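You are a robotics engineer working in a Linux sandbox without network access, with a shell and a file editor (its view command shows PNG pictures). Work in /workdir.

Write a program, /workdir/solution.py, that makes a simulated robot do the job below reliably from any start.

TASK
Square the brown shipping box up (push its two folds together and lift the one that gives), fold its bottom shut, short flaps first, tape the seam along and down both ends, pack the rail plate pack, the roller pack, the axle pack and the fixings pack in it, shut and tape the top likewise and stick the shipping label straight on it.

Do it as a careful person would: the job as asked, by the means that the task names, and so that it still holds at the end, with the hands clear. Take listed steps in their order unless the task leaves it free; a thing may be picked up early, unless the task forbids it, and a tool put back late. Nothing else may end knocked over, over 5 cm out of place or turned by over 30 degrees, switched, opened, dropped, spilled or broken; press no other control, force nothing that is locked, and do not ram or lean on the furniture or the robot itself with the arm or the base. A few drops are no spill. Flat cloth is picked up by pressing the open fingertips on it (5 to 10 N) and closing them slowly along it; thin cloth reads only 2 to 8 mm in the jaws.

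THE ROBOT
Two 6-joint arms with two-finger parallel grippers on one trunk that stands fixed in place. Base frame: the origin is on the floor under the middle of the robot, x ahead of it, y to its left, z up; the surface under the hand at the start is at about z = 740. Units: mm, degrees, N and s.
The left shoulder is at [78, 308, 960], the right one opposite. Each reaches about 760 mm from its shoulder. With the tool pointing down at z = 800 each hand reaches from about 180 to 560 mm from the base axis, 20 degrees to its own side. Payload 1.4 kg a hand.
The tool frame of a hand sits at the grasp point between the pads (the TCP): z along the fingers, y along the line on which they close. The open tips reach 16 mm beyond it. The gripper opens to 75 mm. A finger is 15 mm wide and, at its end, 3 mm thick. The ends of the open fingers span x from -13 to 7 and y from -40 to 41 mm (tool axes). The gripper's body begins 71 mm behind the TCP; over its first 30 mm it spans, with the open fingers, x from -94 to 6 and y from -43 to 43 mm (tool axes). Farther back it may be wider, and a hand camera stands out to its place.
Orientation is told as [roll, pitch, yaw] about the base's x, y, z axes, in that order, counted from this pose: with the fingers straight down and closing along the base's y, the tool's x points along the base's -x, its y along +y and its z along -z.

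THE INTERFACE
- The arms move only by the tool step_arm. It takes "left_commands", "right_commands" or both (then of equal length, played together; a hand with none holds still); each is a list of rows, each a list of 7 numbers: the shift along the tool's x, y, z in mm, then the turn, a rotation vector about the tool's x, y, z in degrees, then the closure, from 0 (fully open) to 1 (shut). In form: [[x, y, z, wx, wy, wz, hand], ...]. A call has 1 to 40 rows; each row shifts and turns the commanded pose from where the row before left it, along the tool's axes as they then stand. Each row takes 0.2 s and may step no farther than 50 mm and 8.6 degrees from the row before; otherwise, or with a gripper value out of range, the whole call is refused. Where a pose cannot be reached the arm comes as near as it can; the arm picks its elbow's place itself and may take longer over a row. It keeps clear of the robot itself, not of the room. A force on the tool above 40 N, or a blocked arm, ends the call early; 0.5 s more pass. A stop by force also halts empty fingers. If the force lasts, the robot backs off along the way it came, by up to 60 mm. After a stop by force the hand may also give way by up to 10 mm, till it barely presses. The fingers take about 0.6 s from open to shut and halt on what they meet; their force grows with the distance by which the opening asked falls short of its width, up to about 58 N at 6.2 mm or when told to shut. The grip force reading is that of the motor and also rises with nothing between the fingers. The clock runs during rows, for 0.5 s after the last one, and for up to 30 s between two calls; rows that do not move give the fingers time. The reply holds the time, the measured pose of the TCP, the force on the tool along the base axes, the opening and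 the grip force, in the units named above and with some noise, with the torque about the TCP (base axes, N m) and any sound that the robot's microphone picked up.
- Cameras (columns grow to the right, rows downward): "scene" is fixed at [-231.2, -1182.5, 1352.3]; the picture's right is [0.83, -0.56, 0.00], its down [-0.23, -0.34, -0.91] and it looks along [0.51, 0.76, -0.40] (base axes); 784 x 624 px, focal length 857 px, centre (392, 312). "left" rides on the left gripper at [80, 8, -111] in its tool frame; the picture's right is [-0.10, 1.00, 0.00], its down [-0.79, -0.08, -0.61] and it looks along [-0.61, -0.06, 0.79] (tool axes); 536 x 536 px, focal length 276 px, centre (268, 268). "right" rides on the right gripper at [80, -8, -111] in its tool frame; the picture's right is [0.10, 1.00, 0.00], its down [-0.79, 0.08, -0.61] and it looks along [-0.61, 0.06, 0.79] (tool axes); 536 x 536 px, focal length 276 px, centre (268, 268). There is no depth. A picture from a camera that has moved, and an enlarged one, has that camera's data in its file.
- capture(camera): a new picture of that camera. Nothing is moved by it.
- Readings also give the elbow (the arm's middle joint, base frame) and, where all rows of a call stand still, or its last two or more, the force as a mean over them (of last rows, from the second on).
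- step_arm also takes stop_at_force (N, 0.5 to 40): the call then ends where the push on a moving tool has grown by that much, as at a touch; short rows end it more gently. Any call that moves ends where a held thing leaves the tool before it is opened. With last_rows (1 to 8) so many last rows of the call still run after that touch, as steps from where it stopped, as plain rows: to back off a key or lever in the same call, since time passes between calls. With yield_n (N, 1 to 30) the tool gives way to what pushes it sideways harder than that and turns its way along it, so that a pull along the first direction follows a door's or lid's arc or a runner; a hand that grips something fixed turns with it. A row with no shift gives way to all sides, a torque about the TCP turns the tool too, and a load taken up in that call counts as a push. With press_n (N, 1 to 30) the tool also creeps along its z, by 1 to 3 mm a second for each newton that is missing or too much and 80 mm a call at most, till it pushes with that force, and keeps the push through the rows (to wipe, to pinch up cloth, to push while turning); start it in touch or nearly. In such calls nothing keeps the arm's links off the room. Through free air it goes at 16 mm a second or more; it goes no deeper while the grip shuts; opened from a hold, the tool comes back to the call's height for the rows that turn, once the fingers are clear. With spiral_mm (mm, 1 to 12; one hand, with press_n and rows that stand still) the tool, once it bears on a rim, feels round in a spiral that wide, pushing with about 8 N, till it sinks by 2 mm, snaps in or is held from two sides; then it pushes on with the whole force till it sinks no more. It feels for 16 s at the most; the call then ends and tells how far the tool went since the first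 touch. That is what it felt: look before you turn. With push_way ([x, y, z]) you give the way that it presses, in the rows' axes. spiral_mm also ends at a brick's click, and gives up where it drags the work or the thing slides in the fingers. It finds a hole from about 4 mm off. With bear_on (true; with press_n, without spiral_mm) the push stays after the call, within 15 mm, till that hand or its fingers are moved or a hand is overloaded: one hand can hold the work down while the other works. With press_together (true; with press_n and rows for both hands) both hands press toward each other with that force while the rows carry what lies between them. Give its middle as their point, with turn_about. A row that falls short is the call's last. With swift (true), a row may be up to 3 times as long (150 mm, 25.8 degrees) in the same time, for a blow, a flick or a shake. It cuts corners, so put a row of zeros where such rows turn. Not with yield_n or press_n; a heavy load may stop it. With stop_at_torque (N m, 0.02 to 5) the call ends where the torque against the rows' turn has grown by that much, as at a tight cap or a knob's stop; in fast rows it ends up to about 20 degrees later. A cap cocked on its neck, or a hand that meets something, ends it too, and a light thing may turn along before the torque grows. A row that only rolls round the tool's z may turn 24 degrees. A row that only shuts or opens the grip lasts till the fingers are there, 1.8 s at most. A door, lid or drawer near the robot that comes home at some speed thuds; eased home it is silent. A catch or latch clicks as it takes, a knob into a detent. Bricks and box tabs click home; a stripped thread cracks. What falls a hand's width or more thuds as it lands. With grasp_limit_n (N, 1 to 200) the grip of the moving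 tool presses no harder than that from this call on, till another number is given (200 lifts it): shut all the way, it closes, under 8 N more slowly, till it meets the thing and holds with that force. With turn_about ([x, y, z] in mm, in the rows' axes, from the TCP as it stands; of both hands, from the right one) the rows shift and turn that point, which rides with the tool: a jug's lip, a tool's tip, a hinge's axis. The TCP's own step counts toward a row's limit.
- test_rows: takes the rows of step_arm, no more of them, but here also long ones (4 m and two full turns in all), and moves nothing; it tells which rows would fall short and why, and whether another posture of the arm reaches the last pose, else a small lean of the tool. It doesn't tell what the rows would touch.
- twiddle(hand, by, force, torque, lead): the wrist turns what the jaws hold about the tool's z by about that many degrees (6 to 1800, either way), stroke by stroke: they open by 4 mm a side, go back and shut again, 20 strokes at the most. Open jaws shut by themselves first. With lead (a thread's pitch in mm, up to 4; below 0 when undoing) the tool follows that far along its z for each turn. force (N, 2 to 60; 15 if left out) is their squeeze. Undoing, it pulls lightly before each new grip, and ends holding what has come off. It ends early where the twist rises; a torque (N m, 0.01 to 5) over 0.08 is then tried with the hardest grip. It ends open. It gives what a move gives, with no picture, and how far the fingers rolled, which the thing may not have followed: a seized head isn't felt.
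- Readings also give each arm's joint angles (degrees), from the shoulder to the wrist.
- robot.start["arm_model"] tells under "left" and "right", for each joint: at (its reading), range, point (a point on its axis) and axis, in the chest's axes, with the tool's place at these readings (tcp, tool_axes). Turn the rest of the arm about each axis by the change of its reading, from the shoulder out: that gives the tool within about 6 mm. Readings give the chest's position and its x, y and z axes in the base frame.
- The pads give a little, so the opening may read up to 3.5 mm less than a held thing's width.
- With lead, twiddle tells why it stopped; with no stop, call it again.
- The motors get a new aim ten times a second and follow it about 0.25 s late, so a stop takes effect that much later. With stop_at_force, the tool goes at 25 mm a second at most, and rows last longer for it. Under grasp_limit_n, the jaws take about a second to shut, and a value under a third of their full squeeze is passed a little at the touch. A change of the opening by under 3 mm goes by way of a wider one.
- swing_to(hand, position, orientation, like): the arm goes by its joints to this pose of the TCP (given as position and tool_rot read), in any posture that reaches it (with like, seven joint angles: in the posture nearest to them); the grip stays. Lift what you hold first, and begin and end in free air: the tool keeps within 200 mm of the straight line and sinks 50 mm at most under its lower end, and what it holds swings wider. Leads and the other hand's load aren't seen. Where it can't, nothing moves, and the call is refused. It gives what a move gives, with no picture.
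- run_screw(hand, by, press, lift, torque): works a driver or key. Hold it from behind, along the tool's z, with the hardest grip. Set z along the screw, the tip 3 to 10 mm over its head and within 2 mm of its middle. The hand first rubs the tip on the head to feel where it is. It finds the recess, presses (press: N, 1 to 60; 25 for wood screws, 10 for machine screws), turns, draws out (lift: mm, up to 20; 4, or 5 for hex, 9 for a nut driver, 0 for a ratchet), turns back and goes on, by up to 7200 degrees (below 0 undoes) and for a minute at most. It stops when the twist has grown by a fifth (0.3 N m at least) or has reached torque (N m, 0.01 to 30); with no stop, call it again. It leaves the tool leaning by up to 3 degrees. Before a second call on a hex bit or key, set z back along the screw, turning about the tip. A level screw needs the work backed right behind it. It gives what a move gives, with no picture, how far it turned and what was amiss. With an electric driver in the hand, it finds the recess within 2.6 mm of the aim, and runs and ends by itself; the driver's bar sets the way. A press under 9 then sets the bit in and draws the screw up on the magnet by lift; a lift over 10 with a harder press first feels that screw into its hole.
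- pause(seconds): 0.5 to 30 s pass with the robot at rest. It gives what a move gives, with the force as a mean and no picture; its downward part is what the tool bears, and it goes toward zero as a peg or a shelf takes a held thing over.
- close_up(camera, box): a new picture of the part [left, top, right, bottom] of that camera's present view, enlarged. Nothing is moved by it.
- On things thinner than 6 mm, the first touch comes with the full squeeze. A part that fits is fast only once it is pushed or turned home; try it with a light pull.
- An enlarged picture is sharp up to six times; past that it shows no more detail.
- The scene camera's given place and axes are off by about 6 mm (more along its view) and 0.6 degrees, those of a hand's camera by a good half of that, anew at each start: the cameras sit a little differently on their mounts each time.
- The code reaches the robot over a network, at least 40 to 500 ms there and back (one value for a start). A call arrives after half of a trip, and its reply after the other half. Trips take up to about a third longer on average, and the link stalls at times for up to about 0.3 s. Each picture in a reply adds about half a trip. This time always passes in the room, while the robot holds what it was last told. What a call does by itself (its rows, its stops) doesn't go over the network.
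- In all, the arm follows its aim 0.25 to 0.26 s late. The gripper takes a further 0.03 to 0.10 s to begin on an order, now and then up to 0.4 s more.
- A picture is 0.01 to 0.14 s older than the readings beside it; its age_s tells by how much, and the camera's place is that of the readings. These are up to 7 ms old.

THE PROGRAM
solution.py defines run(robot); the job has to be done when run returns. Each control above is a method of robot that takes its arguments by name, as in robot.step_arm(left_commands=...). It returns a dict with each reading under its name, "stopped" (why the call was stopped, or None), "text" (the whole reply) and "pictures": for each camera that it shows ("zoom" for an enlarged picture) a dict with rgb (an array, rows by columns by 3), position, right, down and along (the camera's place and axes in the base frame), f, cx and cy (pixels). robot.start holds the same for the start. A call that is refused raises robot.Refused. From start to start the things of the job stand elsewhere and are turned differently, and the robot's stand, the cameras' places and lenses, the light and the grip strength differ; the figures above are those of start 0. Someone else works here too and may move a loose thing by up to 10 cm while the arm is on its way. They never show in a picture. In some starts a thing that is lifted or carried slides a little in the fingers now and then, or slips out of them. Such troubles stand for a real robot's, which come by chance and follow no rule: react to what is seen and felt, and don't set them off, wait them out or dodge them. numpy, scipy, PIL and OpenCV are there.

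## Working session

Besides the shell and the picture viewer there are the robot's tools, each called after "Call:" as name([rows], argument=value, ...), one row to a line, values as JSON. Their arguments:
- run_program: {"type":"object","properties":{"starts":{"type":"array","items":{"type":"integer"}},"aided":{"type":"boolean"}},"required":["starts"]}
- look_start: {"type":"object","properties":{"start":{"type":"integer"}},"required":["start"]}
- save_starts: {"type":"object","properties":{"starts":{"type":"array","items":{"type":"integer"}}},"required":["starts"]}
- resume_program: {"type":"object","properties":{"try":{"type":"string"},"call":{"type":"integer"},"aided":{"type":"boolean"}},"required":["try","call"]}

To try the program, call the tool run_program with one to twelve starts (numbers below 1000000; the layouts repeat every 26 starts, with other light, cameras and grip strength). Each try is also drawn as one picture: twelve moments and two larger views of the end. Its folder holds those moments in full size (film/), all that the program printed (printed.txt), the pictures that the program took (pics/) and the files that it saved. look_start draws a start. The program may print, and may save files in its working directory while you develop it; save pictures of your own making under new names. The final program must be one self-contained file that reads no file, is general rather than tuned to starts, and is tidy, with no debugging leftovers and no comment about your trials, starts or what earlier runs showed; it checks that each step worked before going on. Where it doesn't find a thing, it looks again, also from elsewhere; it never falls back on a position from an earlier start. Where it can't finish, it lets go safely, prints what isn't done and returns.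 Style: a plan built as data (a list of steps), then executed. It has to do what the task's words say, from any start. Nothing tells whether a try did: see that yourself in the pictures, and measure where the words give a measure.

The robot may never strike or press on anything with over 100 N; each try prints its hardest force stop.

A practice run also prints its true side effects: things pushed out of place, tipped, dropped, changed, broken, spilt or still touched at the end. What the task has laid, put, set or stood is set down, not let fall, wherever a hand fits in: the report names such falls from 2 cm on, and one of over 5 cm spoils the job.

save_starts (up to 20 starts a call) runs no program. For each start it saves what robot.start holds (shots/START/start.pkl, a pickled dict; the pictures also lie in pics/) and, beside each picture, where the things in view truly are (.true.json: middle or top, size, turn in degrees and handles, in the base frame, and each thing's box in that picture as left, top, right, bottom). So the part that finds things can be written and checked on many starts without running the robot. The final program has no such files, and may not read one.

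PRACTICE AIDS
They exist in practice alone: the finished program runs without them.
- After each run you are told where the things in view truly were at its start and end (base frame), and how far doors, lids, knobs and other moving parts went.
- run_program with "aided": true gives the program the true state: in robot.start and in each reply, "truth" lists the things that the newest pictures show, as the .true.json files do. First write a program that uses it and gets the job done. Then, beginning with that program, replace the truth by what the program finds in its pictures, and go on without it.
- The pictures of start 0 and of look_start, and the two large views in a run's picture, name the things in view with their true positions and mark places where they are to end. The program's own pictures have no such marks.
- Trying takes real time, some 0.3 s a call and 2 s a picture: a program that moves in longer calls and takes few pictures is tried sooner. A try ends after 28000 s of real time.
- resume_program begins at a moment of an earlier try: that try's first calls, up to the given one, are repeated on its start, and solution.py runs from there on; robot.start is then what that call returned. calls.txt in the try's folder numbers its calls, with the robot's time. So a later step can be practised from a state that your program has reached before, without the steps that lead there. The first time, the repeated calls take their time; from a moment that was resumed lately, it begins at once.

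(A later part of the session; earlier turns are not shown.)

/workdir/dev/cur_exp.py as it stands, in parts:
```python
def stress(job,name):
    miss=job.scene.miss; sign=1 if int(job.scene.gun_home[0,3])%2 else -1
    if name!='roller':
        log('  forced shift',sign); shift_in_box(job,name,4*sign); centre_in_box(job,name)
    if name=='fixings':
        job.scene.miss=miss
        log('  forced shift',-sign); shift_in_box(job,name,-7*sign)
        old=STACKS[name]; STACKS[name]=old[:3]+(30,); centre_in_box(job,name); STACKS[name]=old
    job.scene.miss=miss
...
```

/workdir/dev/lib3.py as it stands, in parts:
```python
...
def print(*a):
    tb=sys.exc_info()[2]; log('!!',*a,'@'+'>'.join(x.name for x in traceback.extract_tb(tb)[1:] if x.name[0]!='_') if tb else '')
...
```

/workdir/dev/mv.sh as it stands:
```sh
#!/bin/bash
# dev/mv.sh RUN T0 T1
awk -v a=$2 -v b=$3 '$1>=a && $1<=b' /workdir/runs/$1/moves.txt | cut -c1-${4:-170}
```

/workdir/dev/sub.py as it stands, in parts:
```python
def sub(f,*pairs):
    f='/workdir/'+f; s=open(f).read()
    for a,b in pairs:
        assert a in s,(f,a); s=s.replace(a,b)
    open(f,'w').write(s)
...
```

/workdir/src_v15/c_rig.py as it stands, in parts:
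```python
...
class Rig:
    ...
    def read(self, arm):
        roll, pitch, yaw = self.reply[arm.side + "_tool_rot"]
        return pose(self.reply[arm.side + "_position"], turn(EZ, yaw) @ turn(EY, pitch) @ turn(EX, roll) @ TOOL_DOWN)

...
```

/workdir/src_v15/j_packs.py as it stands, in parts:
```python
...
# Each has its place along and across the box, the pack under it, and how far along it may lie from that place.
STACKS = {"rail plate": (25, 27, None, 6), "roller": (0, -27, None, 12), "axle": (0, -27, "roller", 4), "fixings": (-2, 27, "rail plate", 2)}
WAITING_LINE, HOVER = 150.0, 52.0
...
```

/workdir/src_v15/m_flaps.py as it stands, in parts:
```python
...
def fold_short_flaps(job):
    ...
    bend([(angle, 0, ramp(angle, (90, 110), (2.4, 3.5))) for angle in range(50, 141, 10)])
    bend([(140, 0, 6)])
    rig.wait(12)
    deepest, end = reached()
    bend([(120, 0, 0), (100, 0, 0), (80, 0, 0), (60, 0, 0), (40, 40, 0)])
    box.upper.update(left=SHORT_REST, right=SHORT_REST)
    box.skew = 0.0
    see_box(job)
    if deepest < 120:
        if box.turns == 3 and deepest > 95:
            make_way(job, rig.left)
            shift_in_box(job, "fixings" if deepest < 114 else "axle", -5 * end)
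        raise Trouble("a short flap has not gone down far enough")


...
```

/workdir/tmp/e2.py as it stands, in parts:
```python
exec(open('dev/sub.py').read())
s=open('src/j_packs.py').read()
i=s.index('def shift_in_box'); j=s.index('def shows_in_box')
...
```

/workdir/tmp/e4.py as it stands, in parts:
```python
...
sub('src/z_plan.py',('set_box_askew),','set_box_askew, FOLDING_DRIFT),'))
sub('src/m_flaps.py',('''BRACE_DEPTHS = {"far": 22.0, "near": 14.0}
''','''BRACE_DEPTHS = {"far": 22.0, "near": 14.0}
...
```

Call:
run_program(starts=[163,199,195,196,201,202,203,206])

```text
start 163: the program ran to its end; ended at 1426 s after 733 calls; force stops 0; side effects: none; picture: runs/086_start163/film.png
truly, at the start (base frame, mm): rail plate pack middle [393.0, 31.0, 754.0], turned 88.0 degrees; brown shipping box inside top [322.0, -236.0, 828.0], turned -69.0 degrees; roller pack middle [429.0, 211.0, 755.0], turned -3.0 degrees; axle pack middle [494.0, -21.0, 751.0], turned 89.0 degrees; fixings pack middle [303.0, 26.0, 757.0], turned 63.0 degrees; shipping label middle [566.0, 98.0, 815.0], turned -91.0 degrees; brown shipping box left bottom flap middle [268.0, -219.0, 749.0], turned to 0.0 degrees (shut 90.0, open 0.0); brown shipping box left wall middle [352.0, -187.0, 749.0], turned to 2.0 degrees (shut 90.0, open 0.0); brown shipping box front bottom flap middle [276.0, -253.0, 742.0], turned to 0.0 degrees (shut 90.0, open 0.0); brown shipping box left top flap middle [436.0, -156.0, 749.0], turned to 0.0 degrees (shut 90.0, open 0.0); brown shipping box front top flap middle [452.0, -187.0, 742.0], turned to 0.0 degrees (shut 90.0, open 0.0); brown shipping box back bottom flap middle [336.0, -412.0, 752.0], turned to 0.0 degrees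 (shut 90.0, open 0.0); brown shipping box back wall middle [424.0, -379.0, 752.0], turned to 178.0 degrees (shut 90.0, open 0.0); brown shipping box right bottom flap middle [352.0, -444.0, 745.0], turned to -0.0 degrees (shut 90.0, open 0.0); brown shipping box back top flap middle [512.0, -346.0, 752.0], turned to 0.0 degrees (shut 90.0, open 0.0); brown shipping box right wall middle [436.0, -412.0, 745.0], turned to 2.0 degrees (shut 90.0, open 0.0)
truly, at the end (base frame, mm): brown shipping box middle [453.0, -103.0, 792.0], turned -54.0 degrees; shipping label middle [337.0, -172.0, 845.0], turned -144.0 degrees; brown shipping box right top flap middle [431.0, -221.0, 839.0], turned to 90.0 degrees (shut 90.0, open 0.0); brown shipping box back top flap middle [351.0, -185.0, 843.0], turned to 90.2 degrees (shut 90.0, open 0.0); brown shipping box back wall middle [317.0, -210.0, 792.0], turned to 91.7 degrees (shut 90.0, open 0.0); brown shipping box right wall middle [457.0, -255.0, 792.0], turned to 88.3 degrees (shut 90.0, open 0.0); red tape gun middle [419.0, -629.0, 769.0], turned 34.0 degrees; brown shipping box front top flap middle [418.0, -129.0, 843.0], turned to 90.2 degrees (shut 90.0, open 0.0); label feeder middle [593.0, 98.0, 777.0], turned -90.0 degrees; brown shipping box left top flap middle [339.0, -93.0, 836.0], turned to 94.3 degrees (shut 90.0, open 0.0); brown shipping box left wall middle [312.0, -59.0, 792.0], turned to 88.3 degrees (shut 90.0, open 0.0)
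truly, parts that move: brown shipping box left bottom flap turns from 90 (shut) to 0 (open) degrees: 0 at the start, 0 to 153.7 on the way, 89.7 at the end; brown shipping box left wall turns from 90 (shut) to 0 (open) degrees: 2 at the start, 2 to 132.7 on the way, 88.3 at the end; brown shipping box front bottom flap turns from 90 (shut) to 0 (open) degrees: 0 at the start, 0 to 90.4 on the way, 90 at the end; brown shipping box left top flap turns from 90 (shut) to 0 (open) degrees: 0 at the start, 0 to 154.6 on the way, 94.3 at the end; brown shipping box front top flap turns from 90 (shut) to 0 (open) degrees: 0 at the start, -5.3 to 90.4 on the way, 90.2 at the end; brown shipping box back bottom flap turns from 90 (shut) to 0 (open) degrees: 0 at the start, 0 to 90.4 on the way, 90 at the end; brown shipping box back wall turns from 90 (shut) to 0 (open) degrees: 178 at the start, 47.3 to 178 on the way, 91.7 at the end; brown shipping box right bottom flap turns from 90 (shut) to 0 (open) degrees: -0 at the start, -0 to 153.2 on the way, 89.7 at the end

start 199: the program ran to its end; ended at 1280 s after 683 calls; force stops 0; side effects: none; picture: runs/086_start199/film.png
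truly, at the start (base frame, mm): brown shipping box middle [499.0, -127.0, 742.0], turned -83.0 degrees; rail plate pack middle [566.0, 79.0, 754.0], turned -166.0 degrees; brown shipping box inside top [454.0, -133.0, 828.0], turned -83.0 degrees; roller pack middle [503.0, 189.0, 755.0], turned -130.0 degrees; axle pack middle [515.0, 297.0, 751.0], turned -52.0 degrees; fixings pack middle [619.0, 277.0, 757.0], turned 107.0 degrees; shipping label middle [726.0, 42.0, 815.0], turned -83.0 degrees; brown shipping box left bottom flap middle [405.0, -103.0, 749.0], turned to 0.0 degrees (shut 90.0, open 0.0); brown shipping box front bottom flap middle [405.0, -138.0, 742.0], turned to 0.0 degrees (shut 90.0, open 0.0); brown shipping box left wall middle [494.0, -93.0, 749.0], turned to 2.0 degrees (shut 90.0, open 0.0); brown shipping box back bottom flap middle [425.0, -307.0, 752.0], turned to 0.0 degrees (shut 90.0, open 0.0); brown shipping box right bottom flap middle [433.0, -342.0, 745.0], turned to -0.0 degrees (shut 90.0, open 0.0); brown shipping box left top flap middle [584.0, -82.0, 749.0], turned to 0.0 degrees (shut 90.0, open 0.0); brown shipping box back wall middle [518.0, -296.0, 752.0], turned to 178.0 degrees (shut 90.0, open 0.0); brown shipping box front top flap middle [592.0, -116.0, 742.0], turned to 0.0 degrees (shut 90.0, open 0.0); brown shipping box right wall middle [523.0, -331.0, 745.0], turned to 2.0 degrees (shut 90.0, open 0.0)
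truly, at the end (base frame, mm): brown shipping box middle [512.0, -111.0, 792.0], turned -51.0 degrees; shipping label middle [403.0, -191.0, 845.0], turned -142.0 degrees; brown shipping box back top flap middle [414.0, -196.0, 843.0], turned to 90.2 degrees (shut 90.0, open 0.0); brown shipping box right top flap middle [495.0, -229.0, 839.0], turned to 89.9 degrees (shut 90.0, open 0.0); brown shipping box back wall middle [380.0, -224.0, 792.0], turned to 91.7 degrees (shut 90.0, open 0.0); brown shipping box right wall middle [523.0, -262.0, 792.0], turned to 88.3 degrees (shut 90.0, open 0.0); brown shipping box front top flap middle [479.0, -138.0, 843.0], turned to 90.2 degrees (shut 90.0, open 0.0); brown shipping box left top flap middle [398.0, -105.0, 836.0], turned to 94.6 degrees (shut 90.0, open 0.0)
truly, parts that move: brown shipping box left bottom flap turns from 90 (shut) to 0 (open) degrees: 0 at the start, 0 to 152.8 on the way, 89.7 at the end; brown shipping box front bottom flap turns from 90 (shut) to 0 (open) degrees: 0 at the start, -1.4 to 90.4 on the way, 90 at the end; brown shipping box left wall turns from 90 (shut) to 0 (open) degrees: 2 at the start, 2 to 135 on the way, 88.3 at the end; brown shipping box back bottom flap turns from 90 (shut) to 0 (open) degrees: 0 at the start, -1.1 to 90.4 on the way, 90 at the end; brown shipping box right bottom flap turns from 90 (shut) to 0 (open) degrees: -0 at the start, -0 to 152.9 on the way, 89.7 at the end; brown shipping box left top flap turns from 90 (shut) to 0 (open) degrees: 0 at the start, 0 to 155.1 on the way, 94.6 at the end; brown shipping box back wall turns from 90 (shut) to 0 (open) degrees: 178 at the start, 45 to 178 on the way, 91.7 at the end; brown shipping box front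 top flap turns from 90 (shut) to 0 (open) degrees: 0 at the start, -0.6 to 90.3 on the way, 90.2 at the end

start 195: the program ran to its end; ended at 1173 s after 589 calls; force stops 0; side effects: none; picture: runs/086_start195/film.png
truly, at the start (base frame, mm): brown shipping box middle [482.0, -98.0, 742.0], turned -105.0 degrees; rail plate pack middle [492.0, 109.0, 754.0], turned -1.0 degrees; brown shipping box inside top [439.0, -86.0, 828.0], turned -105.0 degrees; roller pack middle [410.0, 210.0, 755.0], turned -82.0 degrees; axle pack middle [548.0, 333.0, 751.0], turned 0.0 degrees; fixings pack middle [445.0, 373.0, 757.0], turned 117.0 degrees; shipping label middle [688.0, 111.0, 815.0], turned -94.0 degrees; brown shipping box front bottom flap middle [391.0, -73.0, 742.0], turned to 0.0 degrees (shut 90.0, open 0.0); brown shipping box left bottom flap middle [404.0, -40.0, 749.0], turned to 0.0 degrees (shut 90.0, open 0.0); brown shipping box back bottom flap middle [347.0, -237.0, 752.0], turned to 0.0 degrees (shut 90.0, open 0.0); brown shipping box left wall middle [491.0, -64.0, 749.0], turned to 2.0 degrees (shut 90.0, open 0.0); brown shipping box right bottom flap middle [341.0, -272.0, 745.0], turned to -0.0 degrees (shut 90.0, open 0.0); brown shipping box back wall middle [437.0, -262.0, 752.0], turned to 178.0 degrees (shut 90.0, open 0.0); brown shipping box left top flap middle [578.0, -87.0, 749.0], turned to 0.0 degrees (shut 90.0, open 0.0); brown shipping box front top flap middle [572.0, -122.0, 742.0], turned to 0.0 degrees (shut 90.0, open 0.0); brown shipping box back top flap middle [528.0, -286.0, 752.0], turned to 0.0 degrees (shut 90.0, open 0.0)
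truly, at the end (base frame, mm): brown shipping box middle [464.0, -123.0, 792.0], turned -55.0 degrees; shipping label middle [356.0, -198.0, 845.0], turned -146.0 degrees; brown shipping box right top flap middle [439.0, -239.0, 839.0], turned to 89.9 degrees (shut 90.0, open 0.0); brown shipping box back top flap middle [360.0, -201.0, 843.0], turned to 90.1 degrees (shut 90.0, open 0.0); brown shipping box back wall middle [325.0, -226.0, 792.0], turned to 91.7 degrees (shut 90.0, open 0.0); brown shipping box right wall middle [464.0, -274.0, 792.0], turned to 88.3 degrees (shut 90.0, open 0.0); brown shipping box front top flap middle [429.0, -147.0, 843.0], turned to 90.2 degrees (shut 90.0, open 0.0); brown shipping box left top flap middle [350.0, -109.0, 837.0], turned to 92.6 degrees (shut 90.0, open 0.0); brown shipping box back bottom flap middle [360.0, -201.0, 742.0], turned to 90.0 degrees (shut 90.0, open 0.0)
truly, parts that move: brown shipping box front bottom flap turns from 90 (shut) to 0 (open) degrees: 0 at the start, 0 to 90.4 on the way, 90 at the end; brown shipping box left bottom flap turns from 90 (shut) to 0 (open) degrees: 0 at the start, 0 to 153.9 on the way, 89.7 at the end; brown shipping box back bottom flap turns from 90 (shut) to 0 (open) degrees: 0 at the start, 0 to 90.4 on the way, 90 at the end; brown shipping box left wall turns from 90 (shut) to 0 (open) degrees: 2 at the start, 2 to 134.3 on the way, 88.3 at the end; brown shipping box right bottom flap turns from 90 (shut) to 0 (open) degrees: -0 at the start, -0 to 152.5 on the way, 89.7 at the end; brown shipping box back wall turns from 90 (shut) to 0 (open) degrees: 178 at the start, 45.7 to 178 on the way, 91.7 at the end; brown shipping box left top flap turns from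 90 (shut) to 0 (open) degrees: 0 at the start, 0 to 152.4 on the way, 92.6 at the end; brown shipping box front top flap turns from 90 (shut) to 0 (open) degrees: 0 at the start, -1.1 to 90.3 on the way, 90.2 at the end

start 196: the program ran to its end; ended at 1330 s after 694 calls; force stops 0; side effects: none; picture: runs/086_start196/film.png
truly, at the start (base frame, mm): rail plate pack middle [437.0, -3.0, 754.0], turned -173.0 degrees; brown shipping box inside top [450.0, -165.0, 828.0], turned -90.0 degrees; roller pack middle [385.0, 73.0, 755.0], turned -167.0 degrees; axle pack middle [592.0, 191.0, 751.0], turned -78.0 degrees; fixings pack middle [385.0, 225.0, 757.0], turned 149.0 degrees; shipping label middle [670.0, 70.0, 815.0], turned -90.0 degrees; brown shipping box left bottom flap middle [405.0, -130.0, 749.0], turned to 0.0 degrees (shut 90.0, open 0.0); brown shipping box front bottom flap middle [401.0, -165.0, 742.0], turned to 0.0 degrees (shut 90.0, open 0.0); brown shipping box left wall middle [495.0, -130.0, 749.0], turned to 2.0 degrees (shut 90.0, open 0.0); brown shipping box back bottom flap middle [401.0, -335.0, 752.0], turned to 0.0 degrees (shut 90.0, open 0.0); brown shipping box right bottom flap middle [405.0, -370.0, 745.0], turned to -0.0 degrees (shut 90.0, open 0.0); brown shipping box back wall middle [495.0, -335.0, 752.0], turned to 178.0 degrees (shut 90.0, open 0.0); brown shipping box left top flap middle [585.0, -130.0, 749.0], turned to 0.0 degrees (shut 90.0, open 0.0); brown shipping box right wall middle [495.0, -370.0, 745.0], turned to 2.0 degrees (shut 90.0, open 0.0); brown shipping box front top flap middle [589.0, -165.0, 742.0], turned to 0.0 degrees (shut 90.0, open 0.0); brown shipping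 box back top flap middle [589.0, -335.0, 752.0], turned to 0.0 degrees (shut 90.0, open 0.0)
truly, at the end (base frame, mm): brown shipping box middle [482.0, -9.0, 792.0], turned -92.0 degrees; rail plate pack middle [422.0, -33.0, 761.0], turned 85.0 degrees; axle pack middle [361.0, -8.0, 788.0], turned 86.0 degrees; fixings pack middle [421.0, -1.0, 792.0], turned 86.0 degrees; shipping label middle [670.0, 70.0, 815.0], turned -90.0 degrees; brown shipping box left top flap middle [400.0, 74.0, 857.0], turned to 65.7 degrees (shut 90.0, open 0.0); brown shipping box back top flap middle [308.0, -8.0, 886.0], turned to 0.1 degrees (shut 90.0, open 0.0); brown shipping box left wall middle [400.0, 113.0, 792.0], turned to 87.7 degrees (shut 90.0, open 0.0); red tape gun middle [459.0, -497.0, 769.0], turned 40.0 degrees; brown shipping box front top flap middle [482.0, -9.0, 886.0], turned to 0.1 degrees (shut 90.0, open 0.0); brown shipping box left bottom flap middle [400.0, 70.0, 745.0], turned to 89.7 degrees (shut 90.0, open 0.0); brown shipping box back wall middle [308.0, -8.0, 792.0], turned to 92.3 degrees (shut 90.0, open 0.0); brown shipping box right top flap middle [390.0, -88.0, 844.0], turned to 83.3 degrees (shut 90.0, open 0.0); brown shipping box right wall middle [390.0, -131.0, 792.0], turned to 87.7 degrees (shut 90.0, open 0.0); brown shipping box back bottom flap middle [351.0, -10.0, 742.0], turned to 90.0 degrees (shut 90.0, open 0.0)
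truly, parts that move: brown shipping box left bottom flap turns from 90 (shut) to 0 (open) degrees: 0 at the start, 0 to 153.9 on the way, 89.7 at the end; brown shipping box front bottom flap turns from 90 (shut) to 0 (open) degrees: 0 at the start, -1.5 to 90.4 on the way, 90 at the end; brown shipping box left wall turns from 90 (shut) to 0 (open) degrees: 2 at the start, 2 to 133.9 on the way, 87.7 at the end; brown shipping box back bottom flap turns from 90 (shut) to 0 (open) degrees: 0 at the start, -1.5 to 90.3 on the way, 90 at the end; brown shipping box right bottom flap turns from 90 (shut) to 0 (open) degrees: -0 at the start, -0 to 152 on the way, 89.7 at the end; brown shipping box back wall turns from 90 (shut) to 0 (open) degrees: 178 at the start, 46.1 to 178 on the way, 92.3 at the end; brown shipping box left top flap turns from 90 (shut) to 0 (open) degrees: 0 at the start, 0 to 109.5 on the way, 65.7 at the end; brown shipping box right wall turns from 90 (shut) to 0 (open) degrees: 2 at the start, 2 to 133.9 on the way, 87.7 at the end

start 201: the program ran to its end; ended at 1248 s after 670 calls; force stops 0; side effects: none; picture: runs/086_start201/film.png
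truly, at the start (base frame, mm): rail plate pack middle [466.0, 56.0, 754.0], turned -139.0 degrees; brown shipping box inside top [450.0, -165.0, 828.0], turned -90.0 degrees; roller pack middle [584.0, 218.0, 755.0], turned 150.0 degrees; axle pack middle [428.0, 258.0, 751.0], turned 18.0 degrees; fixings pack middle [353.0, 27.0, 757.0], turned -92.0 degrees; shipping label middle [670.0, 70.0, 815.0], turned -90.0 degrees; brown shipping box left bottom flap middle [405.0, -130.0, 749.0], turned to 0.0 degrees (shut 90.0, open 0.0); brown shipping box front bottom flap middle [401.0, -165.0, 742.0], turned to 0.0 degrees (shut 90.0, open 0.0); brown shipping box back bottom flap middle [401.0, -335.0, 752.0], turned to 0.0 degrees (shut 90.0, open 0.0); brown shipping box left wall middle [495.0, -130.0, 749.0], turned to 2.0 degrees (shut 90.0, open 0.0); brown shipping box right bottom flap middle [405.0, -370.0, 745.0], turned to -0.0 degrees (shut 90.0, open 0.0); brown shipping box back wall middle [495.0, -335.0, 752.0], turned to 178.0 degrees (shut 90.0, open 0.0); brown shipping box right wall middle [495.0, -370.0, 745.0], turned to 2.0 degrees (shut 90.0, open 0.0); brown shipping box left top flap middle [585.0, -130.0, 749.0], turned to 0.0 degrees (shut 90.0, open 0.0); brown shipping box front top flap middle [589.0, -165.0, 742.0], turned to 0.0 degrees (shut 90.0, open 0.0); brown shipping box back top flap middle [589.0, -335.0, 752.0], turned to 0.0 degrees (shut 90.0, open 0.0)
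truly, at the end (base frame, mm): brown shipping box middle [466.0, -104.0, 792.0], turned -53.0 degrees; shipping label middle [358.0, -183.0, 845.0], turned -143.0 degrees; brown shipping box right top flap middle [445.0, -222.0, 839.0], turned to 89.9 degrees (shut 90.0, open 0.0); brown shipping box back top flap middle [365.0, -187.0, 843.0], turned to 90.2 degrees (shut 90.0, open 0.0); brown shipping box back wall middle [331.0, -213.0, 792.0], turned to 91.8 degrees (shut 90.0, open 0.0); brown shipping box right wall middle [472.0, -256.0, 792.0], turned to 88.2 degrees (shut 90.0, open 0.0); brown shipping box front top flap middle [432.0, -130.0, 843.0], turned to 90.2 degrees (shut 90.0, open 0.0); brown shipping box left top flap middle [352.0, -95.0, 838.0], turned to 91.5 degrees (shut 90.0, open 0.0); red tape gun middle [522.0, -588.0, 769.0], turned 11.0 degrees; brown shipping box back bottom flap middle [365.0, -187.0, 742.0], turned to 90.0 degrees (shut 90.0, open 0.0); brown shipping box left wall middle [325.0, -62.0, 792.0], turned to 88.2 degrees (shut 90.0, open 0.0)
truly, parts that move: brown shipping box left bottom flap turns from 90 (shut) to 0 (open) degrees: 0 at the start, 0 to 152.1 on the way, 89.7 at the end; brown shipping box front bottom flap turns from 90 (shut) to 0 (open) degrees: 0 at the start, -0.9 to 90.3 on the way, 90 at the end; brown shipping box back bottom flap turns from 90 (shut) to 0 (open) degrees: 0 at the start, -0.8 to 90.3 on the way, 90 at the end; brown shipping box left wall turns from 90 (shut) to 0 (open) degrees: 2 at the start, 2 to 133.9 on the way, 88.2 at the end; brown shipping box right bottom flap turns from 90 (shut) to 0 (open) degrees: -0 at the start, -0 to 150.2 on the way, 89.7 at the end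; brown shipping box back wall turns from 90 (shut) to 0 (open) degrees: 178 at the start, 46.1 to 178 on the way, 91.8 at the end; brown shipping box right wall turns from 90 (shut) to 0 (open) degrees: 2 at the start, 2 to 133.9 on the way, 88.2 at the end; brown shipping box left top flap turns from 90 (shut) to 0 (open) degrees: 0 at the start, 0 to 150.7 on the way, 91.5 at the end

start 202: the program ran to its end; ended at 1411 s after 725 calls; force stops 0; side effects: none; picture: runs/086_start202/film.png
truly, at the start (base frame, mm): brown shipping box middle [513.0, -197.0, 742.0], turned -91.0 degrees; rail plate pack middle [435.0, -27.0, 754.0], turned -176.0 degrees; brown shipping box inside top [468.0, -197.0, 828.0], turned -91.0 degrees; roller pack middle [408.0, 117.0, 755.0], turned -87.0 degrees; axle pack middle [668.0, 134.0, 751.0], turned -26.0 degrees; fixings pack middle [505.0, 78.0, 757.0], turned 142.0 degrees; shipping label middle [692.0, -60.0, 815.0], turned -91.0 degrees; brown shipping box left bottom flap middle [423.0, -161.0, 749.0], turned to 0.0 degrees (shut 90.0, open 0.0); brown shipping box front bottom flap middle [419.0, -196.0, 742.0], turned to 0.0 degrees (shut 90.0, open 0.0); brown shipping box left wall middle [513.0, -162.0, 749.0], turned to 2.0 degrees (shut 90.0, open 0.0); brown shipping box back bottom flap middle [417.0, -366.0, 752.0], turned to 0.0 degrees (shut 90.0, open 0.0); brown shipping box right bottom flap middle [421.0, -401.0, 745.0], turned to -0.0 degrees (shut 90.0, open 0.0); brown shipping box back wall middle [511.0, -367.0, 752.0], turned to 178.0 degrees (shut 90.0, open 0.0); brown shipping box left top flap middle [603.0, -163.0, 749.0], turned to 0.0 degrees (shut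 90.0, open 0.0); brown shipping box right wall middle [511.0, -402.0, 745.0], turned to 2.0 degrees (shut 90.0, open 0.0); brown shipping box front top flap middle [607.0, -198.0, 742.0], turned to 0.0 degrees (shut 90.0, open 0.0)
truly, at the end (base frame, mm): brown shipping box middle [466.0, -101.0, 792.0], turned -53.0 degrees; shipping label middle [353.0, -178.0, 845.0], turned -144.0 degrees; brown shipping box right top flap middle [444.0, -219.0, 839.0], turned to 90.0 degrees (shut 90.0, open 0.0); brown shipping box back top flap middle [364.0, -183.0, 843.0], turned to 90.0 degrees (shut 90.0, open 0.0); brown shipping box back wall middle [330.0, -209.0, 792.0], turned to 91.7 degrees (shut 90.0, open 0.0); brown shipping box right wall middle [470.0, -253.0, 792.0], turned to 88.3 degrees (shut 90.0, open 0.0); brown shipping box front top flap middle [431.0, -127.0, 843.0], turned to 90.3 degrees (shut 90.0, open 0.0); brown shipping box left top flap middle [352.0, -91.0, 836.0], turned to 94.3 degrees (shut 90.0, open 0.0); brown shipping box back bottom flap middle [364.0, -183.0, 742.0], turned to 90.0 degrees (shut 90.0, open 0.0); brown shipping box left wall middle [325.0, -57.0, 792.0], turned to 88.3 degrees (shut 90.0, open 0.0)
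truly, parts that move: brown shipping box left bottom flap turns from 90 (shut) to 0 (open) degrees: 0 at the start, 0 to 154.5 on the way, 89.7 at the end; brown shipping box front bottom flap turns from 90 (shut) to 0 (open) degrees: 0 at the start, 0 to 90.4 on the way, 90 at the end; brown shipping box left wall turns from 90 (shut) to 0 (open) degrees: 2 at the start, 2 to 135 on the way, 88.3 at the end; brown shipping box back bottom flap turns from 90 (shut) to 0 (open) degrees: 0 at the start, 0 to 90.4 on the way, 90 at the end; brown shipping box right bottom flap turns from 90 (shut) to 0 (open) degrees: -0 at the start, -0 to 153.6 on the way, 89.7 at the end; brown shipping box back wall turns from 90 (shut) to 0 (open) degrees: 178 at the start, 45 to 178 on the way, 91.7 at the end; brown shipping box left top flap turns from 90 (shut) to 0 (open) degrees: 0 at the start, 0 to 154.7 on the way, 94.3 at the end; brown shipping box right wall turns from 90 (shut) to 0 (open) degrees: 2 at the start, 2 to 135 on the way, 88.3 at the end

start 203: the program ran to its end; ended at 1447 s after 700 calls; force stops 0; side effects: none; picture: runs/086_start203/film.png
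truly, at the start (base frame, mm): brown shipping box middle [483.0, -123.0, 742.0], turned -63.0 degrees; rail plate pack middle [451.0, 241.0, 754.0], turned -11.0 degrees; brown shipping box inside top [443.0, -144.0, 828.0], turned -63.0 degrees; roller pack middle [717.0, 240.0, 755.0], turned -25.0 degrees; axle pack middle [542.0, 134.0, 751.0], turned -54.0 degrees; fixings pack middle [421.0, 83.0, 757.0], turned 36.0 degrees; shipping label middle [693.0, 100.0, 815.0], turned -100.0 degrees; brown shipping box left bottom flap middle [387.0, -133.0, 749.0], turned to 0.0 degrees (shut 90.0, open 0.0); brown shipping box front bottom flap middle [399.0, -166.0, 742.0], turned to 0.0 degrees (shut 90.0, open 0.0); brown shipping box left wall middle [466.0, -92.0, 749.0], turned to 2.0 degrees (shut 90.0, open 0.0); brown shipping box left top flap middle [546.0, -50.0, 749.0], turned to 0.0 degrees (shut 90.0, open 0.0); brown shipping box front top flap middle [566.0, -80.0, 742.0], turned to 0.0 degrees (shut 90.0, open 0.0); brown shipping box back bottom flap middle [477.0, -317.0, 752.0], turned to 0.0 degrees (shut 90.0, open 0.0); label feeder middle [719.0, 96.0, 777.0], turned -100.0 degrees; brown shipping box back wall middle [561.0, -274.0, 752.0], turned to 178.0 degrees (shut 90.0, open 0.0); brown shipping box right bottom flap middle [497.0, -346.0, 745.0], turned to -0.0 degrees (shut 90.0, open 0.0)
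truly, at the end (base frame, mm): brown shipping box middle [489.0, -8.0, 792.0], turned -86.0 degrees; rail plate pack middle [435.0, -34.0, 761.0], turned -87.0 degrees; axle pack middle [372.0, -18.0, 788.0], turned -89.0 degrees; fixings pack middle [436.0, -20.0, 792.0], turned -88.0 degrees; shipping label middle [693.0, 100.0, 815.0], turned -100.0 degrees; brown shipping box left top flap middle [398.0, 61.0, 836.0], turned to 94.2 degrees (shut 90.0, open 0.0); brown shipping box left wall middle [393.0, 104.0, 792.0], turned to 87.8 degrees (shut 90.0, open 0.0); brown shipping box back top flap middle [316.0, -28.0, 886.0], turned to 0.0 degrees (shut 90.0, open 0.0); brown shipping box front top flap middle [489.0, -8.0, 886.0], turned to 0.1 degrees (shut 90.0, open 0.0); red tape gun middle [464.0, -483.0, 769.0], turned 41.0 degrees; brown shipping box right top flap middle [408.0, -100.0, 857.0], turned to 65.6 degrees (shut 90.0, open 0.0); brown shipping box back wall middle [316.0, -28.0, 792.0], turned to 92.2 degrees (shut 90.0, open 0.0); brown shipping box right wall middle [412.0, -139.0, 792.0], turned to 87.8 degrees (shut 90.0, open 0.0)
truly, parts that move: brown shipping box left bottom flap turns from 90 (shut) to 0 (open) degrees: 0 at the start, 0 to 152 on the way, 89.7 at the end; brown shipping box front bottom flap turns from 90 (shut) to 0 (open) degrees: 0 at the start, 0 to 90.3 on the way, 90 at the end; brown shipping box left wall turns from 90 (shut) to 0 (open) degrees: 2 at the start, 2 to 134.3 on the way, 87.8 at the end; brown shipping box left top flap turns from 90 (shut) to 0 (open) degrees: 0 at the start, 0 to 154.3 on the way, 94.2 at the end; brown shipping box front top flap turns from 90 (shut) to 0 (open) degrees: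 0 at the start, -1.3 to 0.8 on the way, 0.1 at the end; brown shipping box back bottom flap turns from 90 (shut) to 0 (open) degrees: 0 at the start, 0 to 90.4 on the way, 90 at the end; brown shipping box back wall turns from 90 (shut) to 0 (open) degrees: 178 at the start, 45.7 to 178 on the way, 92.2 at the end; brown shipping box right bottom flap turns from 90 (shut) to 0 (open) degrees: -0 at the start, -0 to 150.5 on the way, 89.7 at the end

start 206: the program ran to its end; ended at 1278 s after 664 calls; force stops 0; side effects: none; picture: runs/086_start206/film.png
truly, at the start (base frame, mm): rail plate pack middle [432.0, 3.0, 754.0], turned 6.0 degrees; brown shipping box inside top [351.0, -189.0, 828.0], turned -72.0 degrees; roller pack middle [521.0, 268.0, 755.0], turned -154.0 degrees; axle pack middle [486.0, 103.0, 751.0], turned -82.0 degrees; fixings pack middle [405.0, 198.0, 757.0], turned 130.0 degrees; shipping label middle [624.0, 65.0, 815.0], turned -84.0 degrees; brown shipping box left bottom flap middle [297.0, -170.0, 749.0], turned to 0.0 degrees (shut 90.0, open 0.0); brown shipping box left wall middle [383.0, -142.0, 749.0], turned to 2.0 degrees (shut 90.0, open 0.0); brown shipping box front bottom flap middle [305.0, -205.0, 742.0], turned to 0.0 degrees (shut 90.0, open 0.0); brown shipping box left top flap middle [468.0, -114.0, 749.0], turned to 0.0 degrees (shut 90.0, open 0.0); brown shipping box front top flap middle [483.0, -146.0, 742.0], turned to 0.0 degrees (shut 90.0, open 0.0); brown shipping box back bottom flap middle [358.0, -366.0, 752.0], turned to 0.0 degrees (shut 90.0, open 0.0); brown shipping box back wall middle [447.0, -336.0, 752.0], turned to 178.0 degrees (shut 90.0, open 0.0);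 brown shipping box right bottom flap middle [373.0, -398.0, 745.0], turned to -0.0 degrees (shut 90.0, open 0.0); brown shipping box right wall middle [458.0, -370.0, 745.0], turned to 2.0 degrees (shut 90.0, open 0.0); brown shipping box back top flap middle [536.0, -307.0, 752.0], turned to 0.0 degrees (shut 90.0, open 0.0)
truly, at the end (base frame, mm): brown shipping box middle [461.0, -108.0, 792.0], turned -55.0 degrees; shipping label middle [348.0, -181.0, 845.0], turned -146.0 degrees; brown shipping box right top flap middle [435.0, -224.0, 839.0], turned to 89.9 degrees (shut 90.0, open 0.0); brown shipping box back top flap middle [356.0, -186.0, 843.0], turned to 90.2 degrees (shut 90.0, open 0.0); brown shipping box right wall middle [460.0, -259.0, 792.0], turned to 88.3 degrees (shut 90.0, open 0.0); brown shipping box back wall middle [321.0, -210.0, 792.0], turned to 91.7 degrees (shut 90.0, open 0.0); red tape gun middle [463.0, -599.0, 769.0], turned 11.0 degrees; brown shipping box front top flap middle [425.0, -132.0, 843.0], turned to 90.2 degrees (shut 90.0, open 0.0); brown shipping box left top flap middle [347.0, -94.0, 836.0], turned to 93.8 degrees (shut 90.0, open 0.0); brown shipping box back bottom flap middle [356.0, -186.0, 742.0], turned to 90.0 degrees (shut 90.0, open 0.0); brown shipping box left wall middle [322.0, -59.0, 792.0], turned to 88.3 degrees (shut 90.0, open 0.0)
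truly, parts that move: brown shipping box left bottom flap turns from 90 (shut) to 0 (open) degrees: 0 at the start, 0 to 154 on the way, 89.7 at the end; brown shipping box left wall turns from 90 (shut) to 0 (open) degrees: 2 at the start, 2 to 132.8 on the way, 88.3 at the end; brown shipping box front bottom flap turns from 90 (shut) to 0 (open) degrees: 0 at the start, -1.5 to 90.4 on the way, 90 at the end; brown shipping box left top flap turns from 90 (shut) to 0 (open) degrees: 0 at the start, 0 to 154 on the way, 93.8 at the end; brown shipping box front top flap turns from 90 (shut) to 0 (open) degrees: 0 at the start, -1.9 to 90.3 on the way, 90.2 at the end; brown shipping box back bottom flap turns from 90 (shut) to 0 (open) degrees: 0 at the start, -1.5 to 90.4 on the way, 90 at the end; brown shipping box back wall turns from 90 (shut) to 0 (open) degrees: 178 at the start, 47.2 to 178 on the way, 91.7 at the end; brown shipping box right bottom flap turns from 90 (shut) to 0 (open) degrees: -0 at the start, -0 to 153.1 on the way, 89.7 at the end
```

```bash
cd /workdir; for r in runs/086_start*; do echo "$r: $(grep -E 'lies (rail|roll|axle|fixi)|forced|Trouble' $r/log.txt | awk -v t="$(grep -m1 'put_in_box' $r/log.txt | cut -d' ' -f1)" '$1>=t' | sed -E 's/^[0-9]+ +//; s/ q[0-9.\/]+//; s/lies //; s/forced shift/F/; s/\([0-9]+\)//; s/!! Trouble: (.{22}).*/\1/; s/(rail|roll|axle|fixi) /\1/' | tr '\n' '|' | tr -s ' ')"; done | cut -c15-400; for s in 196 203; do t=$(grep "== fold_short" runs/086_start$s/log.txt | sed -n 2p | cut -d' ' -f1); dev/mv.sh 086_start$s $((t+12)) $((t+130)) 110 | grep -vE "==|ease_off|travel|choose|gun"; echo; done
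```

```text
163: rail-3,1,-1|F -1|rail-7,-2,-2|rail-3,2,-2|roll-2,3,0|axle-1,3,-1|F -1|axle-4,2,0|fixi0,2,-1|F -1|fixi-6,2,-1|fixi-1,1,1|F 1|fixi8,3,-1|a short flap has not g|a short flap has not g|
195: rail-1,2,-1|F -1|rail-5,0,-1|roll1,1,-1|axle1,1,0|F -1|axle-1,0,0|fixi-2,0,-1|F -1|fixi-7,-1,0|fixi0,1,1|F 1|fixi6,0,1|
196: rail4,-1,0|F 1|rail9,2,0|rail-2,0,-1|roll-4,-2,0|the axlepack is no lo|axle0,0,0|F 1|axle6,1,-1|axle1,-2,-1|fixi-1,-1,-1|F 1|fixi5,-1,-1|fixi-1,-3,-1|F -1|fixi-7,-1,0|a short flap has not g|a short flap has not g|a short flap has not g|a short flap has not g|a short flap has not g|a short flap has not g|
199: rail-1,1,0|F -1|rail-8,-4,-1|rail-2,2,-1|roll-1,0,0|axle-1,-1,0|F -1|axle-3,1,0|fixi1,3,0|F -1|fixi-4,-2,0|fixi1,0,0|F 1|fixi8,-2,0|a short flap has not g|
201: rail-1,-2,0|F -1|rail-7,-3,-1|rail-2,2,-1|roll-1,0,0|axle0,-1,0|F -1|axle-1,1,0|fixi1,0,-1|F -1|fixi-4,-1,0|fixi0,2,0|F 1|fixi5,0,0|
202: rail1,3,1|F -1|rail-5,-3,-1|roll0,0,0|axle1,1,0|F -1|axle-1,1,0|fixi2,1,-1|F -1|fixi-3,-1,-1|fixi-1,-1,-1|F 1|fixi8,1,-1|a short flap has not g|a pose was out of reac|
203: rail-1,0,0|F -1|rail-5,-1,-1|roll-1,-2,0|axle1,0,0|F -1|axle-1,-1,-1|fixi0,2,-1|F -1|fixi-3,2,0|fixi-1,2,0|F 1|fixi8,1,0|a short flap has not g|a short flap has not g|a short flap has not g|a short flap has not g|a short flap has not g|a short flap has not g|
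206: rail0,-2,0|F 1|rail6,0,0|roll-1,-2,0|axle4,-2,0|F 1|axle9,0,-1|axle2,-2,-1|fixi-2,1,0|fixi1,0,0|F 1|fixi5,-1,0|fixi3,-2,0|fixi1,-3,0|F -1|fixi-6,-2,0|
950 bend L -94,6,151 F-4,-1,3 R 93,-3,150 F4,-1,2 
952 bend L -52,26,80 F4,1,7 R 69,-4,55 F-2,0,2 
954 bend L -53,26,80 F5,-1,11 R 70,-5,55 F-5,0,4 
970 bend L -115,5,174 F1,1,0 R 117,-2,171 F0,0,-1 
970   box 3 T3 387,-2,-92 s-1 90,90,0,0  q0.80/1.3 
977   box 2 T3 388,0,-93 s-1 90,90,0,0  q0.93/1.7 
980 shift_in_ L 1,12,157 F0,1,1 
981 shift_in_ L 2,23,91 F0,0,1 
982 settle L 1,23,83 F1,1,0 
984 shift_in_ L 1,28,46 F0,0,2 
986 grip L 1,29,45 F0,1,3 
987 release_p L 1,26,51 F-3,-2,-1 
988 settle L 2,26,53 F-2,0,-2 
989 release_p L 3,26,47 F-1,0,2 
990 release_p L 3,27,48 F-1,0,1 
992 jaws L 3,27,48 F-1,1,0 
994 leave_in_ L 8,11,233 F1,0,-1 
994 !! Trouble: a short flap has not gone down far enough @fold_short_flaps
1000   box 3 T3 393,-1,-93 s-1 90,90,0,0  q0.50/2.1 
1012   box 3 T3 387,-2,-92 s-2 90,90,0,0  q0.77/1.3 
1015 bend L -80,3,151 F-1,-1,0 R 83,-11,148 F0,1,2 
1018 bend L -51,25,81 F3,0,8 R 70,-7,54 F-4,3,2 
1019 bend L -53,26,80 F5,-1,12 R 70,-7,52 F-3,-1,5 
1036 bend L -115,4,174 F1,-1,-1 R 117,-6,171 F-1,-1,-1 
1036   box 3 T3 387,-2,-92 s-1 90,90,0,0  q0.80/1.3 
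1043   box 2 T3 389,0,-93 s-1 90,90,0,0  q0.93/1.7 
1045 shift_in_ L 1,11,154 F-1,1,0 
1047 shift_in_ L 2,23,91 F0,0,1 
1048 settle L 1,22,84 F-2,-2,0 
1050 shift_in_ L 1,28,47 F0,-1,1 
1052 grip L 1,28,46 F0,-1,3 
1053 release_p L 1,26,51 F0,0,-2 
1054 settle L 2,26,52 F1,3,-1 
1055 release_p L 2,26,47 F-2,-1,-1 
1056 release_p L 3,26,46 F-3,-1,1 
1057 jaws L 4,28,47 F-1,-1,0 
1060 leave_in_ L 7,10,232 F-1,-1,-1 
1060 !! Trouble: a short flap has not gone down far enough @fold_short_flaps
1066   box 3 T3 393,-1,-93 s-1 90,90,0,0  q0.49/2.1 

1006 bend L -92,-2,149 F-4,-1,2 R 93,-1,151 F3,1,1 
1009 bend L -70,0,52 F2,1,2 R 53,16,79 F-4,1,9 
1010 bend L -84,-4,44 F3,1,3 R 54,17,78 F-5,0,11 
1026 bend L -114,1,171 F-1,0,0 R 114,-4,172 F-1,0,-1 
1026   box 3 T3 404,-22,-86 s0 90,90,0,0  q0.77/1.3 
1035   box 2 T3 403,-15,-86 s-2 90,90,0,0  q0.93/1.6 
1038 shift_in_ L 8,-15,159 F0,0,0 
1040 shift_in_ L 9,-25,78 F1,-1,0 
1041 settle L 8,-26,76 F-4,-5,0 
1043 shift_in_ L 6,-32,60 F-2,-1,4 
1044 jaws L 6,-32,60 F-2,-1,4 
1046 shift_in_ L 7,-26,76 F-2,-2,0 
1047 settle L 8,-24,76 F-3,-2,1 
1048 shift_in_ L 6,-30,64 F-2,-3,5 
1050 jaws L 6,-30,63 F-2,-2,4 
1051 shift_in_ L 7,-30,71 F1,2,0 
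1053 settle L 8,-29,76 F3,4,0 
1054 shift_in_ L 3,-31,60 F-2,1,3 
1056 jaws L 3,-31,60 F-3,0,2 
1059 shift_in_ L 11,-10,223 F-1,0,0 
1059 !! Trouble: a short flap has not gone down far enough @fold_short_flaps
1065   box 3 T3 407,-20,-86 s-3 90,90,0,0  q0.49/2.7 
1078   box 3 T3 404,-17,-86 s-3 90,90,0,0  q0.69/1.3 
1082 bend L -82,-1,146 F0,0,0 R 80,-7,149 F1,0,0 
1085 bend L -77,-1,47 F1,-3,0 R 52,15,78 F-3,-1,10 
1086 bend L -83,-1,44 F5,3,2 R 54,16,78 F-3,0,12 
1103 bend L -116,0,171 F0,-1,0 R 114,-2,172 F0,-2,-1 
1103   box 3 T3 404,-22,-86 s0 90,90,0,0  q0.77/1.3 
1112   box 2 T3 403,-16,-86 s-2 90,90,0,0  q0.93/1.6 
1114 shift_in_ L 10,-11,157 F2,2,2 
1116 shift_in_ L 9,-26,78 F0,0,1 
1118 settle L 8,-27,76 F-2,-2,1 
1119 shift_in_ L 5,-32,57 F-1,-2,4 
1121 jaws L 5,-32,57 F-2,0,3 
1122 shift_in_ L 6,-26,74 F0,0,0 
```

```bash
cd /workdir; grep "out of reach" runs/086_start202/log.txt | cut -c1-150; t=$(grep "out of reach" runs/086_start202/log.txt | head -1| cut -d' ' -f1); dev/mv.sh 086_start202 $((t-8)) $((t+1)) 150; cat > tmp/e3.py <<'EOF'
exec(open('dev/sub.py').read())
sub('src/m_flaps.py',('if deepest < 120:','if deepest < 124:'),('if deepest < 114 else "axle", -5 * end)','if deepest < 118 else "axle", -9 * end)'))
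sub('src/j_packs.py',('"rail plate", 2)}','"rail plate", 3)}'))
EOF
python3 tmp/e3.py
python3 - <<'EOF'
import glob,re,math
vals=[]
for f in sorted(glob.glob('/workdir/runs/0[78][24568]_start*/moves.txt')):
    L=[l for l in open(f) if ' bend L' in l]
    for a,b in zip(L,L[1:]):
        if 12<int(b.split()[0])-int(a.split()[0])<22:
            m=re.search(r'L (\S+) F\S+ R (\S+)',a); r=[]
            for g in m.groups():
                u,v,z=map(float,g.split(',')); crease=99.4 if int(a.split()[0])>620 and z<100 else 183
                o,up=120-abs(u),z-crease; r.append(math.degrees(math.atan2(o,up))+6)
            vals.append(round(min(r)))
print(sorted(vals))
EOF
grep -nE "print\(|#" src/*.py | grep -vE "# -{20}" | cut -c1-220
```

```text
1129 !! text right hand out of reach, approached as far as the arm can: row 5 (row 5: joint 6 at its end (1 is at the shoulder); short by 4.0 mm and 0
1129 !! Trouble: a pose was out of reach @fold_long_flap>move
1129 fold_long L -22,32,130 F4,1,2 R -16,-121,80 F-2,1,2 
1129 !! text right hand out of reach, approached as far as the arm can: row 5 (row 5: joint 6 at its end (1 is at the shoulder); short by 4.0 mm and 0
1129 !! Trouble: a pose was out of reach @fold_long_flap>move
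1129 == let_go (1486)
1129 == ease_off 0 (1486)
1130 ease_off L -22,31,130 F0,0,2 R -16,-121,80 F0,0,0 
[111, 111, 111, 111, 111, 111, 112, 112, 112, 112, 112, 112, 113, 113, 113, 114, 114, 114, 114, 114, 114, 114, 114, 114, 114, 114, 114, 114, 136, 137, 137, 138, 138, 138, 138, 138, 138, 138, 138, 138, 139, 139, 139, 139, 139, 139, 139, 139, 140, 140, 140, 140, 140, 140, 140, 140, 140, 140, 140, 140, 140, 140, 141, 141, 141, 141, 141, 141, 141, 141, 141, 141, 141, 141, 141, 142, 150, 150, 150, 150, 151, 151, 151, 151, 151, 151, 151, 151, 151, 151, 151, 151, 152, 152, 152, 152, 152, 152, 152, 152, 152, 152, 152, 152, 152, 152, 152, 152, 152, 152, 152, 152, 153, 153, 153, 153, 153, 153, 153, 153, 153, 153, 153, 153, 153, 153, 153, 153, 153, 154, 154, 154]
src/a_geom.py:11:# Poses are 4 x 4 matrices in the base frame; lengths are mm, angles degrees.
src/b_body.py:2:# Joints: base, shoulder, elbow, wrist pitch, wrist yaw, roll; both arms are counted in the same sense.
src/b_body.py:8:JOINT_LOW = vec(-148, -88, 31, -88, -88, -118)  # with a straighter elbow the force readings run wild
src/b_body.py:14:GIVE = np.degrees(1 / vec(80, 80, 80, 10, 10, 10))  # degrees per N m by which a joint trails its command
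src/b_body.py:15:MOST_LEAD = 88.0  # an arm that trails its command by much more counts as blocked
src/b_body.py:16:FLEX = vec(0, 0.09, 0.04, 0.85, 0.85, 0.85)  # degrees per N m by which a link bends, unseen by the readings
src/b_body.py:19:# An arm is a set of balls: x, y, z in the tool frame, and radius.
src/b_body.py:158:# Everything that is not an arm is a block: a pose and three half sizes.
src/d_things.py:4:HALF_LENGTH, HALF_WIDTH, HALF_DEPTH = 120.0, 85.0, 50.7  # from the box's middle to its creases
src/d_things.py:6:# A flap: the way its wall faces, that wall's distance from the middle, half the flap's width, and how much lower it is creased.
src/d_things.py:9:SHORT_REST, LONG_REST = 90.0, 53.0  # where creased flaps spring back to
src/d_things.py:15:GUN_OVER = pose((0, 72, 0), turn(EX, 180))  # half a turn about its handle
src/d_things.py:97:        self.miss = -2.5  # how far along the box the packs land from where they are aimed
src/d_things.py:98:        self.across = dict.fromkeys(PACKS, 0.0)  # how far across the box each lies from its place
src/e_sight.py:3:# A colour: its hue and how far that may stray, its least and most saturation, and the mix of red, green and blue that brings it out.
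src/f_eyes.py:3:ARM_ERRORS = (0.5, 0.5, 0.5, 3, 3, 3, 10, 5, 4, 0.4, 0.5, 0.01, 2.5, 2.5, 5, 0.35, 0.35, 0.25)  # their usual sizes
src/g_find.py:4:GUN_RED = [HUB + 36.2 * RING, vec(-226, 36, 0) + CUBE * (64, 9.5, 15.5)]  # its hub and its handle
src/g_find.py:6:# How it may lie after a fall, from the point of the table under its handle's middle.
src/g_find.py:10:SHADOWS = block(np.eye(4), (0, -1500, TABLE - 8), (1500, 1500, TABLE + 8))  # so near the table the box's outline is not to be trusted
src/h_look.py:3:# Joint angles. Those of the survey differ enough to show up the errors of all joints; the lookouts are high above everything.
src/h_look.py:12:# Where things may stand before they have been seen.
src/h_look.py:122:    calibrate(eyes, pictures, scene.blocks("box", "table"))  # now it is known what hides parts of the box
src/j_packs.py:2:# They wait on the left, clear of the work, and go into the middle of the box in two stacks, which leaves the short flaps room to bend.
src/j_packs.py:3:# The long pack lies toward one end, so that the flap at the other can be bent past it.
src/j_packs.py:5:# Each has its place along and across the box, the pack under it, and how far along it may lie from that place.
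src/j_packs.py:186:    blocks = scene.blocks(name, "box") + scene.box.blocks(**{side: 1.25 * scene.box.upper[side] for side in SIDES})  # folded flaps give way
src/k_square.py:4:WEDGE = vec(-45, 0, -23)  # the hollow of the fingers' sloping edge
src/k_square.py:6:SQUARING_DRIFT = 22.0  # how far the box gives way to the left as its walls are bent over
src/l_carry.py:2:# The box hangs between the shut left fingertips, a pivot, and the open right ones, which turn it.
src/l_carry.py:19:    toward_top = 26 * EY * (box.turns > 1)  # the hands have more room so, when the box stands on its bottom
src/m_flaps.py:5:# Two leans and a roll, as a long flap begins to fold and as it ends; with other rolls its edge would catch in the fingers' hollow.
src/m_flaps.py:9:# How far the fingertips reach past an edge; braced lower down, the empty box would tip.
src/m_flaps.py:11:BRACE_SLACKS = {"far": 7.0, "near": 0.0}  # how much slimmer than their outline the fingertips are where they meet each wall
src/m_flaps.py:12:FOLDING_DRIFTS = {"bottom": 15.0, "top": 0.0}  # how far the box gives way as a near flap is folded
src/n_tape.py:2:# Upright, the gun can be worked only with the hand's camera toward its nose; so that the hand can take it that way round,
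src/n_tape.py:3:# it is first turned on the table with the other grip.
src/o_label.py:3:LABEL_PLACE, PINCH = vec(0, -44), 16.0  # its middle on the box's top, and how far the fingertips reach onto it
src/o_label.py:4:WAITING = (95, 80)  # how far along and above the label's place the right fingertips wait
src/z_plan.py:57:                del scene.packs[name]  # it is looked for in the box later
src/z_plan.py:95:            print("Trouble:", trouble)
src/z_plan.py:113:            print("Not done:", "; ".join(text for text, *_ in PLAN[number:]))
src/z_plan.py:115:    print("The box is packed, taped and labelled.")
```

```bash
cd /workdir; sed -i 's/"rail plate", 3)}/"rail plate", 2.5)}/' src/j_packs.py; cat src/[a-z]_*.py > solution.py; python3 -c "import solution" && python3 - <<'EOF'
import ast,re,collections,builtins
s=open('/workdir/solution.py').read(); t=ast.parse(s)
words=collections.Counter(re.findall(r'\w+',s))
defs=[n.name for n in ast.walk(t) if isinstance(n,(ast.FunctionDef,ast.ClassDef))]+[x.id for n in t.body if isinstance(n,ast.Assign) for tg in n.targets for x in ast.walk(tg) if isinstance(x,ast.Name)]+[a.asname or a.name for n in t.body if isinstance(n,(ast.Import,ast.ImportFrom)) for a in n.names]
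print('unused',[d for d in defs if words[d]<2])
import symtable,importlib,sys; sys.path.insert(0,'/workdir'); m=importlib.import_module('solution')
def walk(tb):
    for sy in tb.get_symbols():
        if sy.is_global() and sy.is_referenced() and not hasattr(m,sy.get_name()) and not hasattr(builtins,sy.get_name()): print('undefined',tb.get_name(),sy.get_name())
    for c in tb.get_children(): walk(c)
walk(symtable.symtable(s,'s','exec'))
print(len(s.splitlines()), re.findall(r'open\(|pickle|truth|imwrite|\.save\(',s))
EOF
head -14 solution.py; cp -r src src_v16; cp solution.py solution_final_v16.py
```

```text
unused []
undefined top x
undefined top y
undefined top z
undefined top name
undefined top side
undefined top base
undefined top down
undefined top angle
undefined top slope_x
undefined top slope_y
undefined top step
undefined top self
2594 []
import itertools
import math
import re

import cv2
import numpy as np
from scipy.linalg import block_diag
from scipy.spatial.transform import Rotation

# ---------------------------------------------------------------- geometry
# Poses are 4 x 4 matrices in the base frame; lengths are mm, angles degrees.

SIDES = ("left", "right")
TABLE = 740.0
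```

```bash
cd /workdir; sed -i '1i """Squares up a flat shipping box, folds and tapes its bottom, packs it, folds and tapes its top and labels it.\n\nThe steps are listed in PLAN, at the end of the file.\n"""' src/a_geom.py; cat src/[a-z]_*.py > solution.py; python3 -c "import solution; print(len(solution.PLAN))"; head -7 solution.py; cp src/a_geom.py src_v16/; cp solution.py solution_final_v16.py
```

```text
27
"""Squares up a flat shipping box, folds and tapes its bottom, packs it, folds and tapes its top and labels it.

The steps are listed in PLAN, at the end of the file.
"""
import itertools
import math
import re
```

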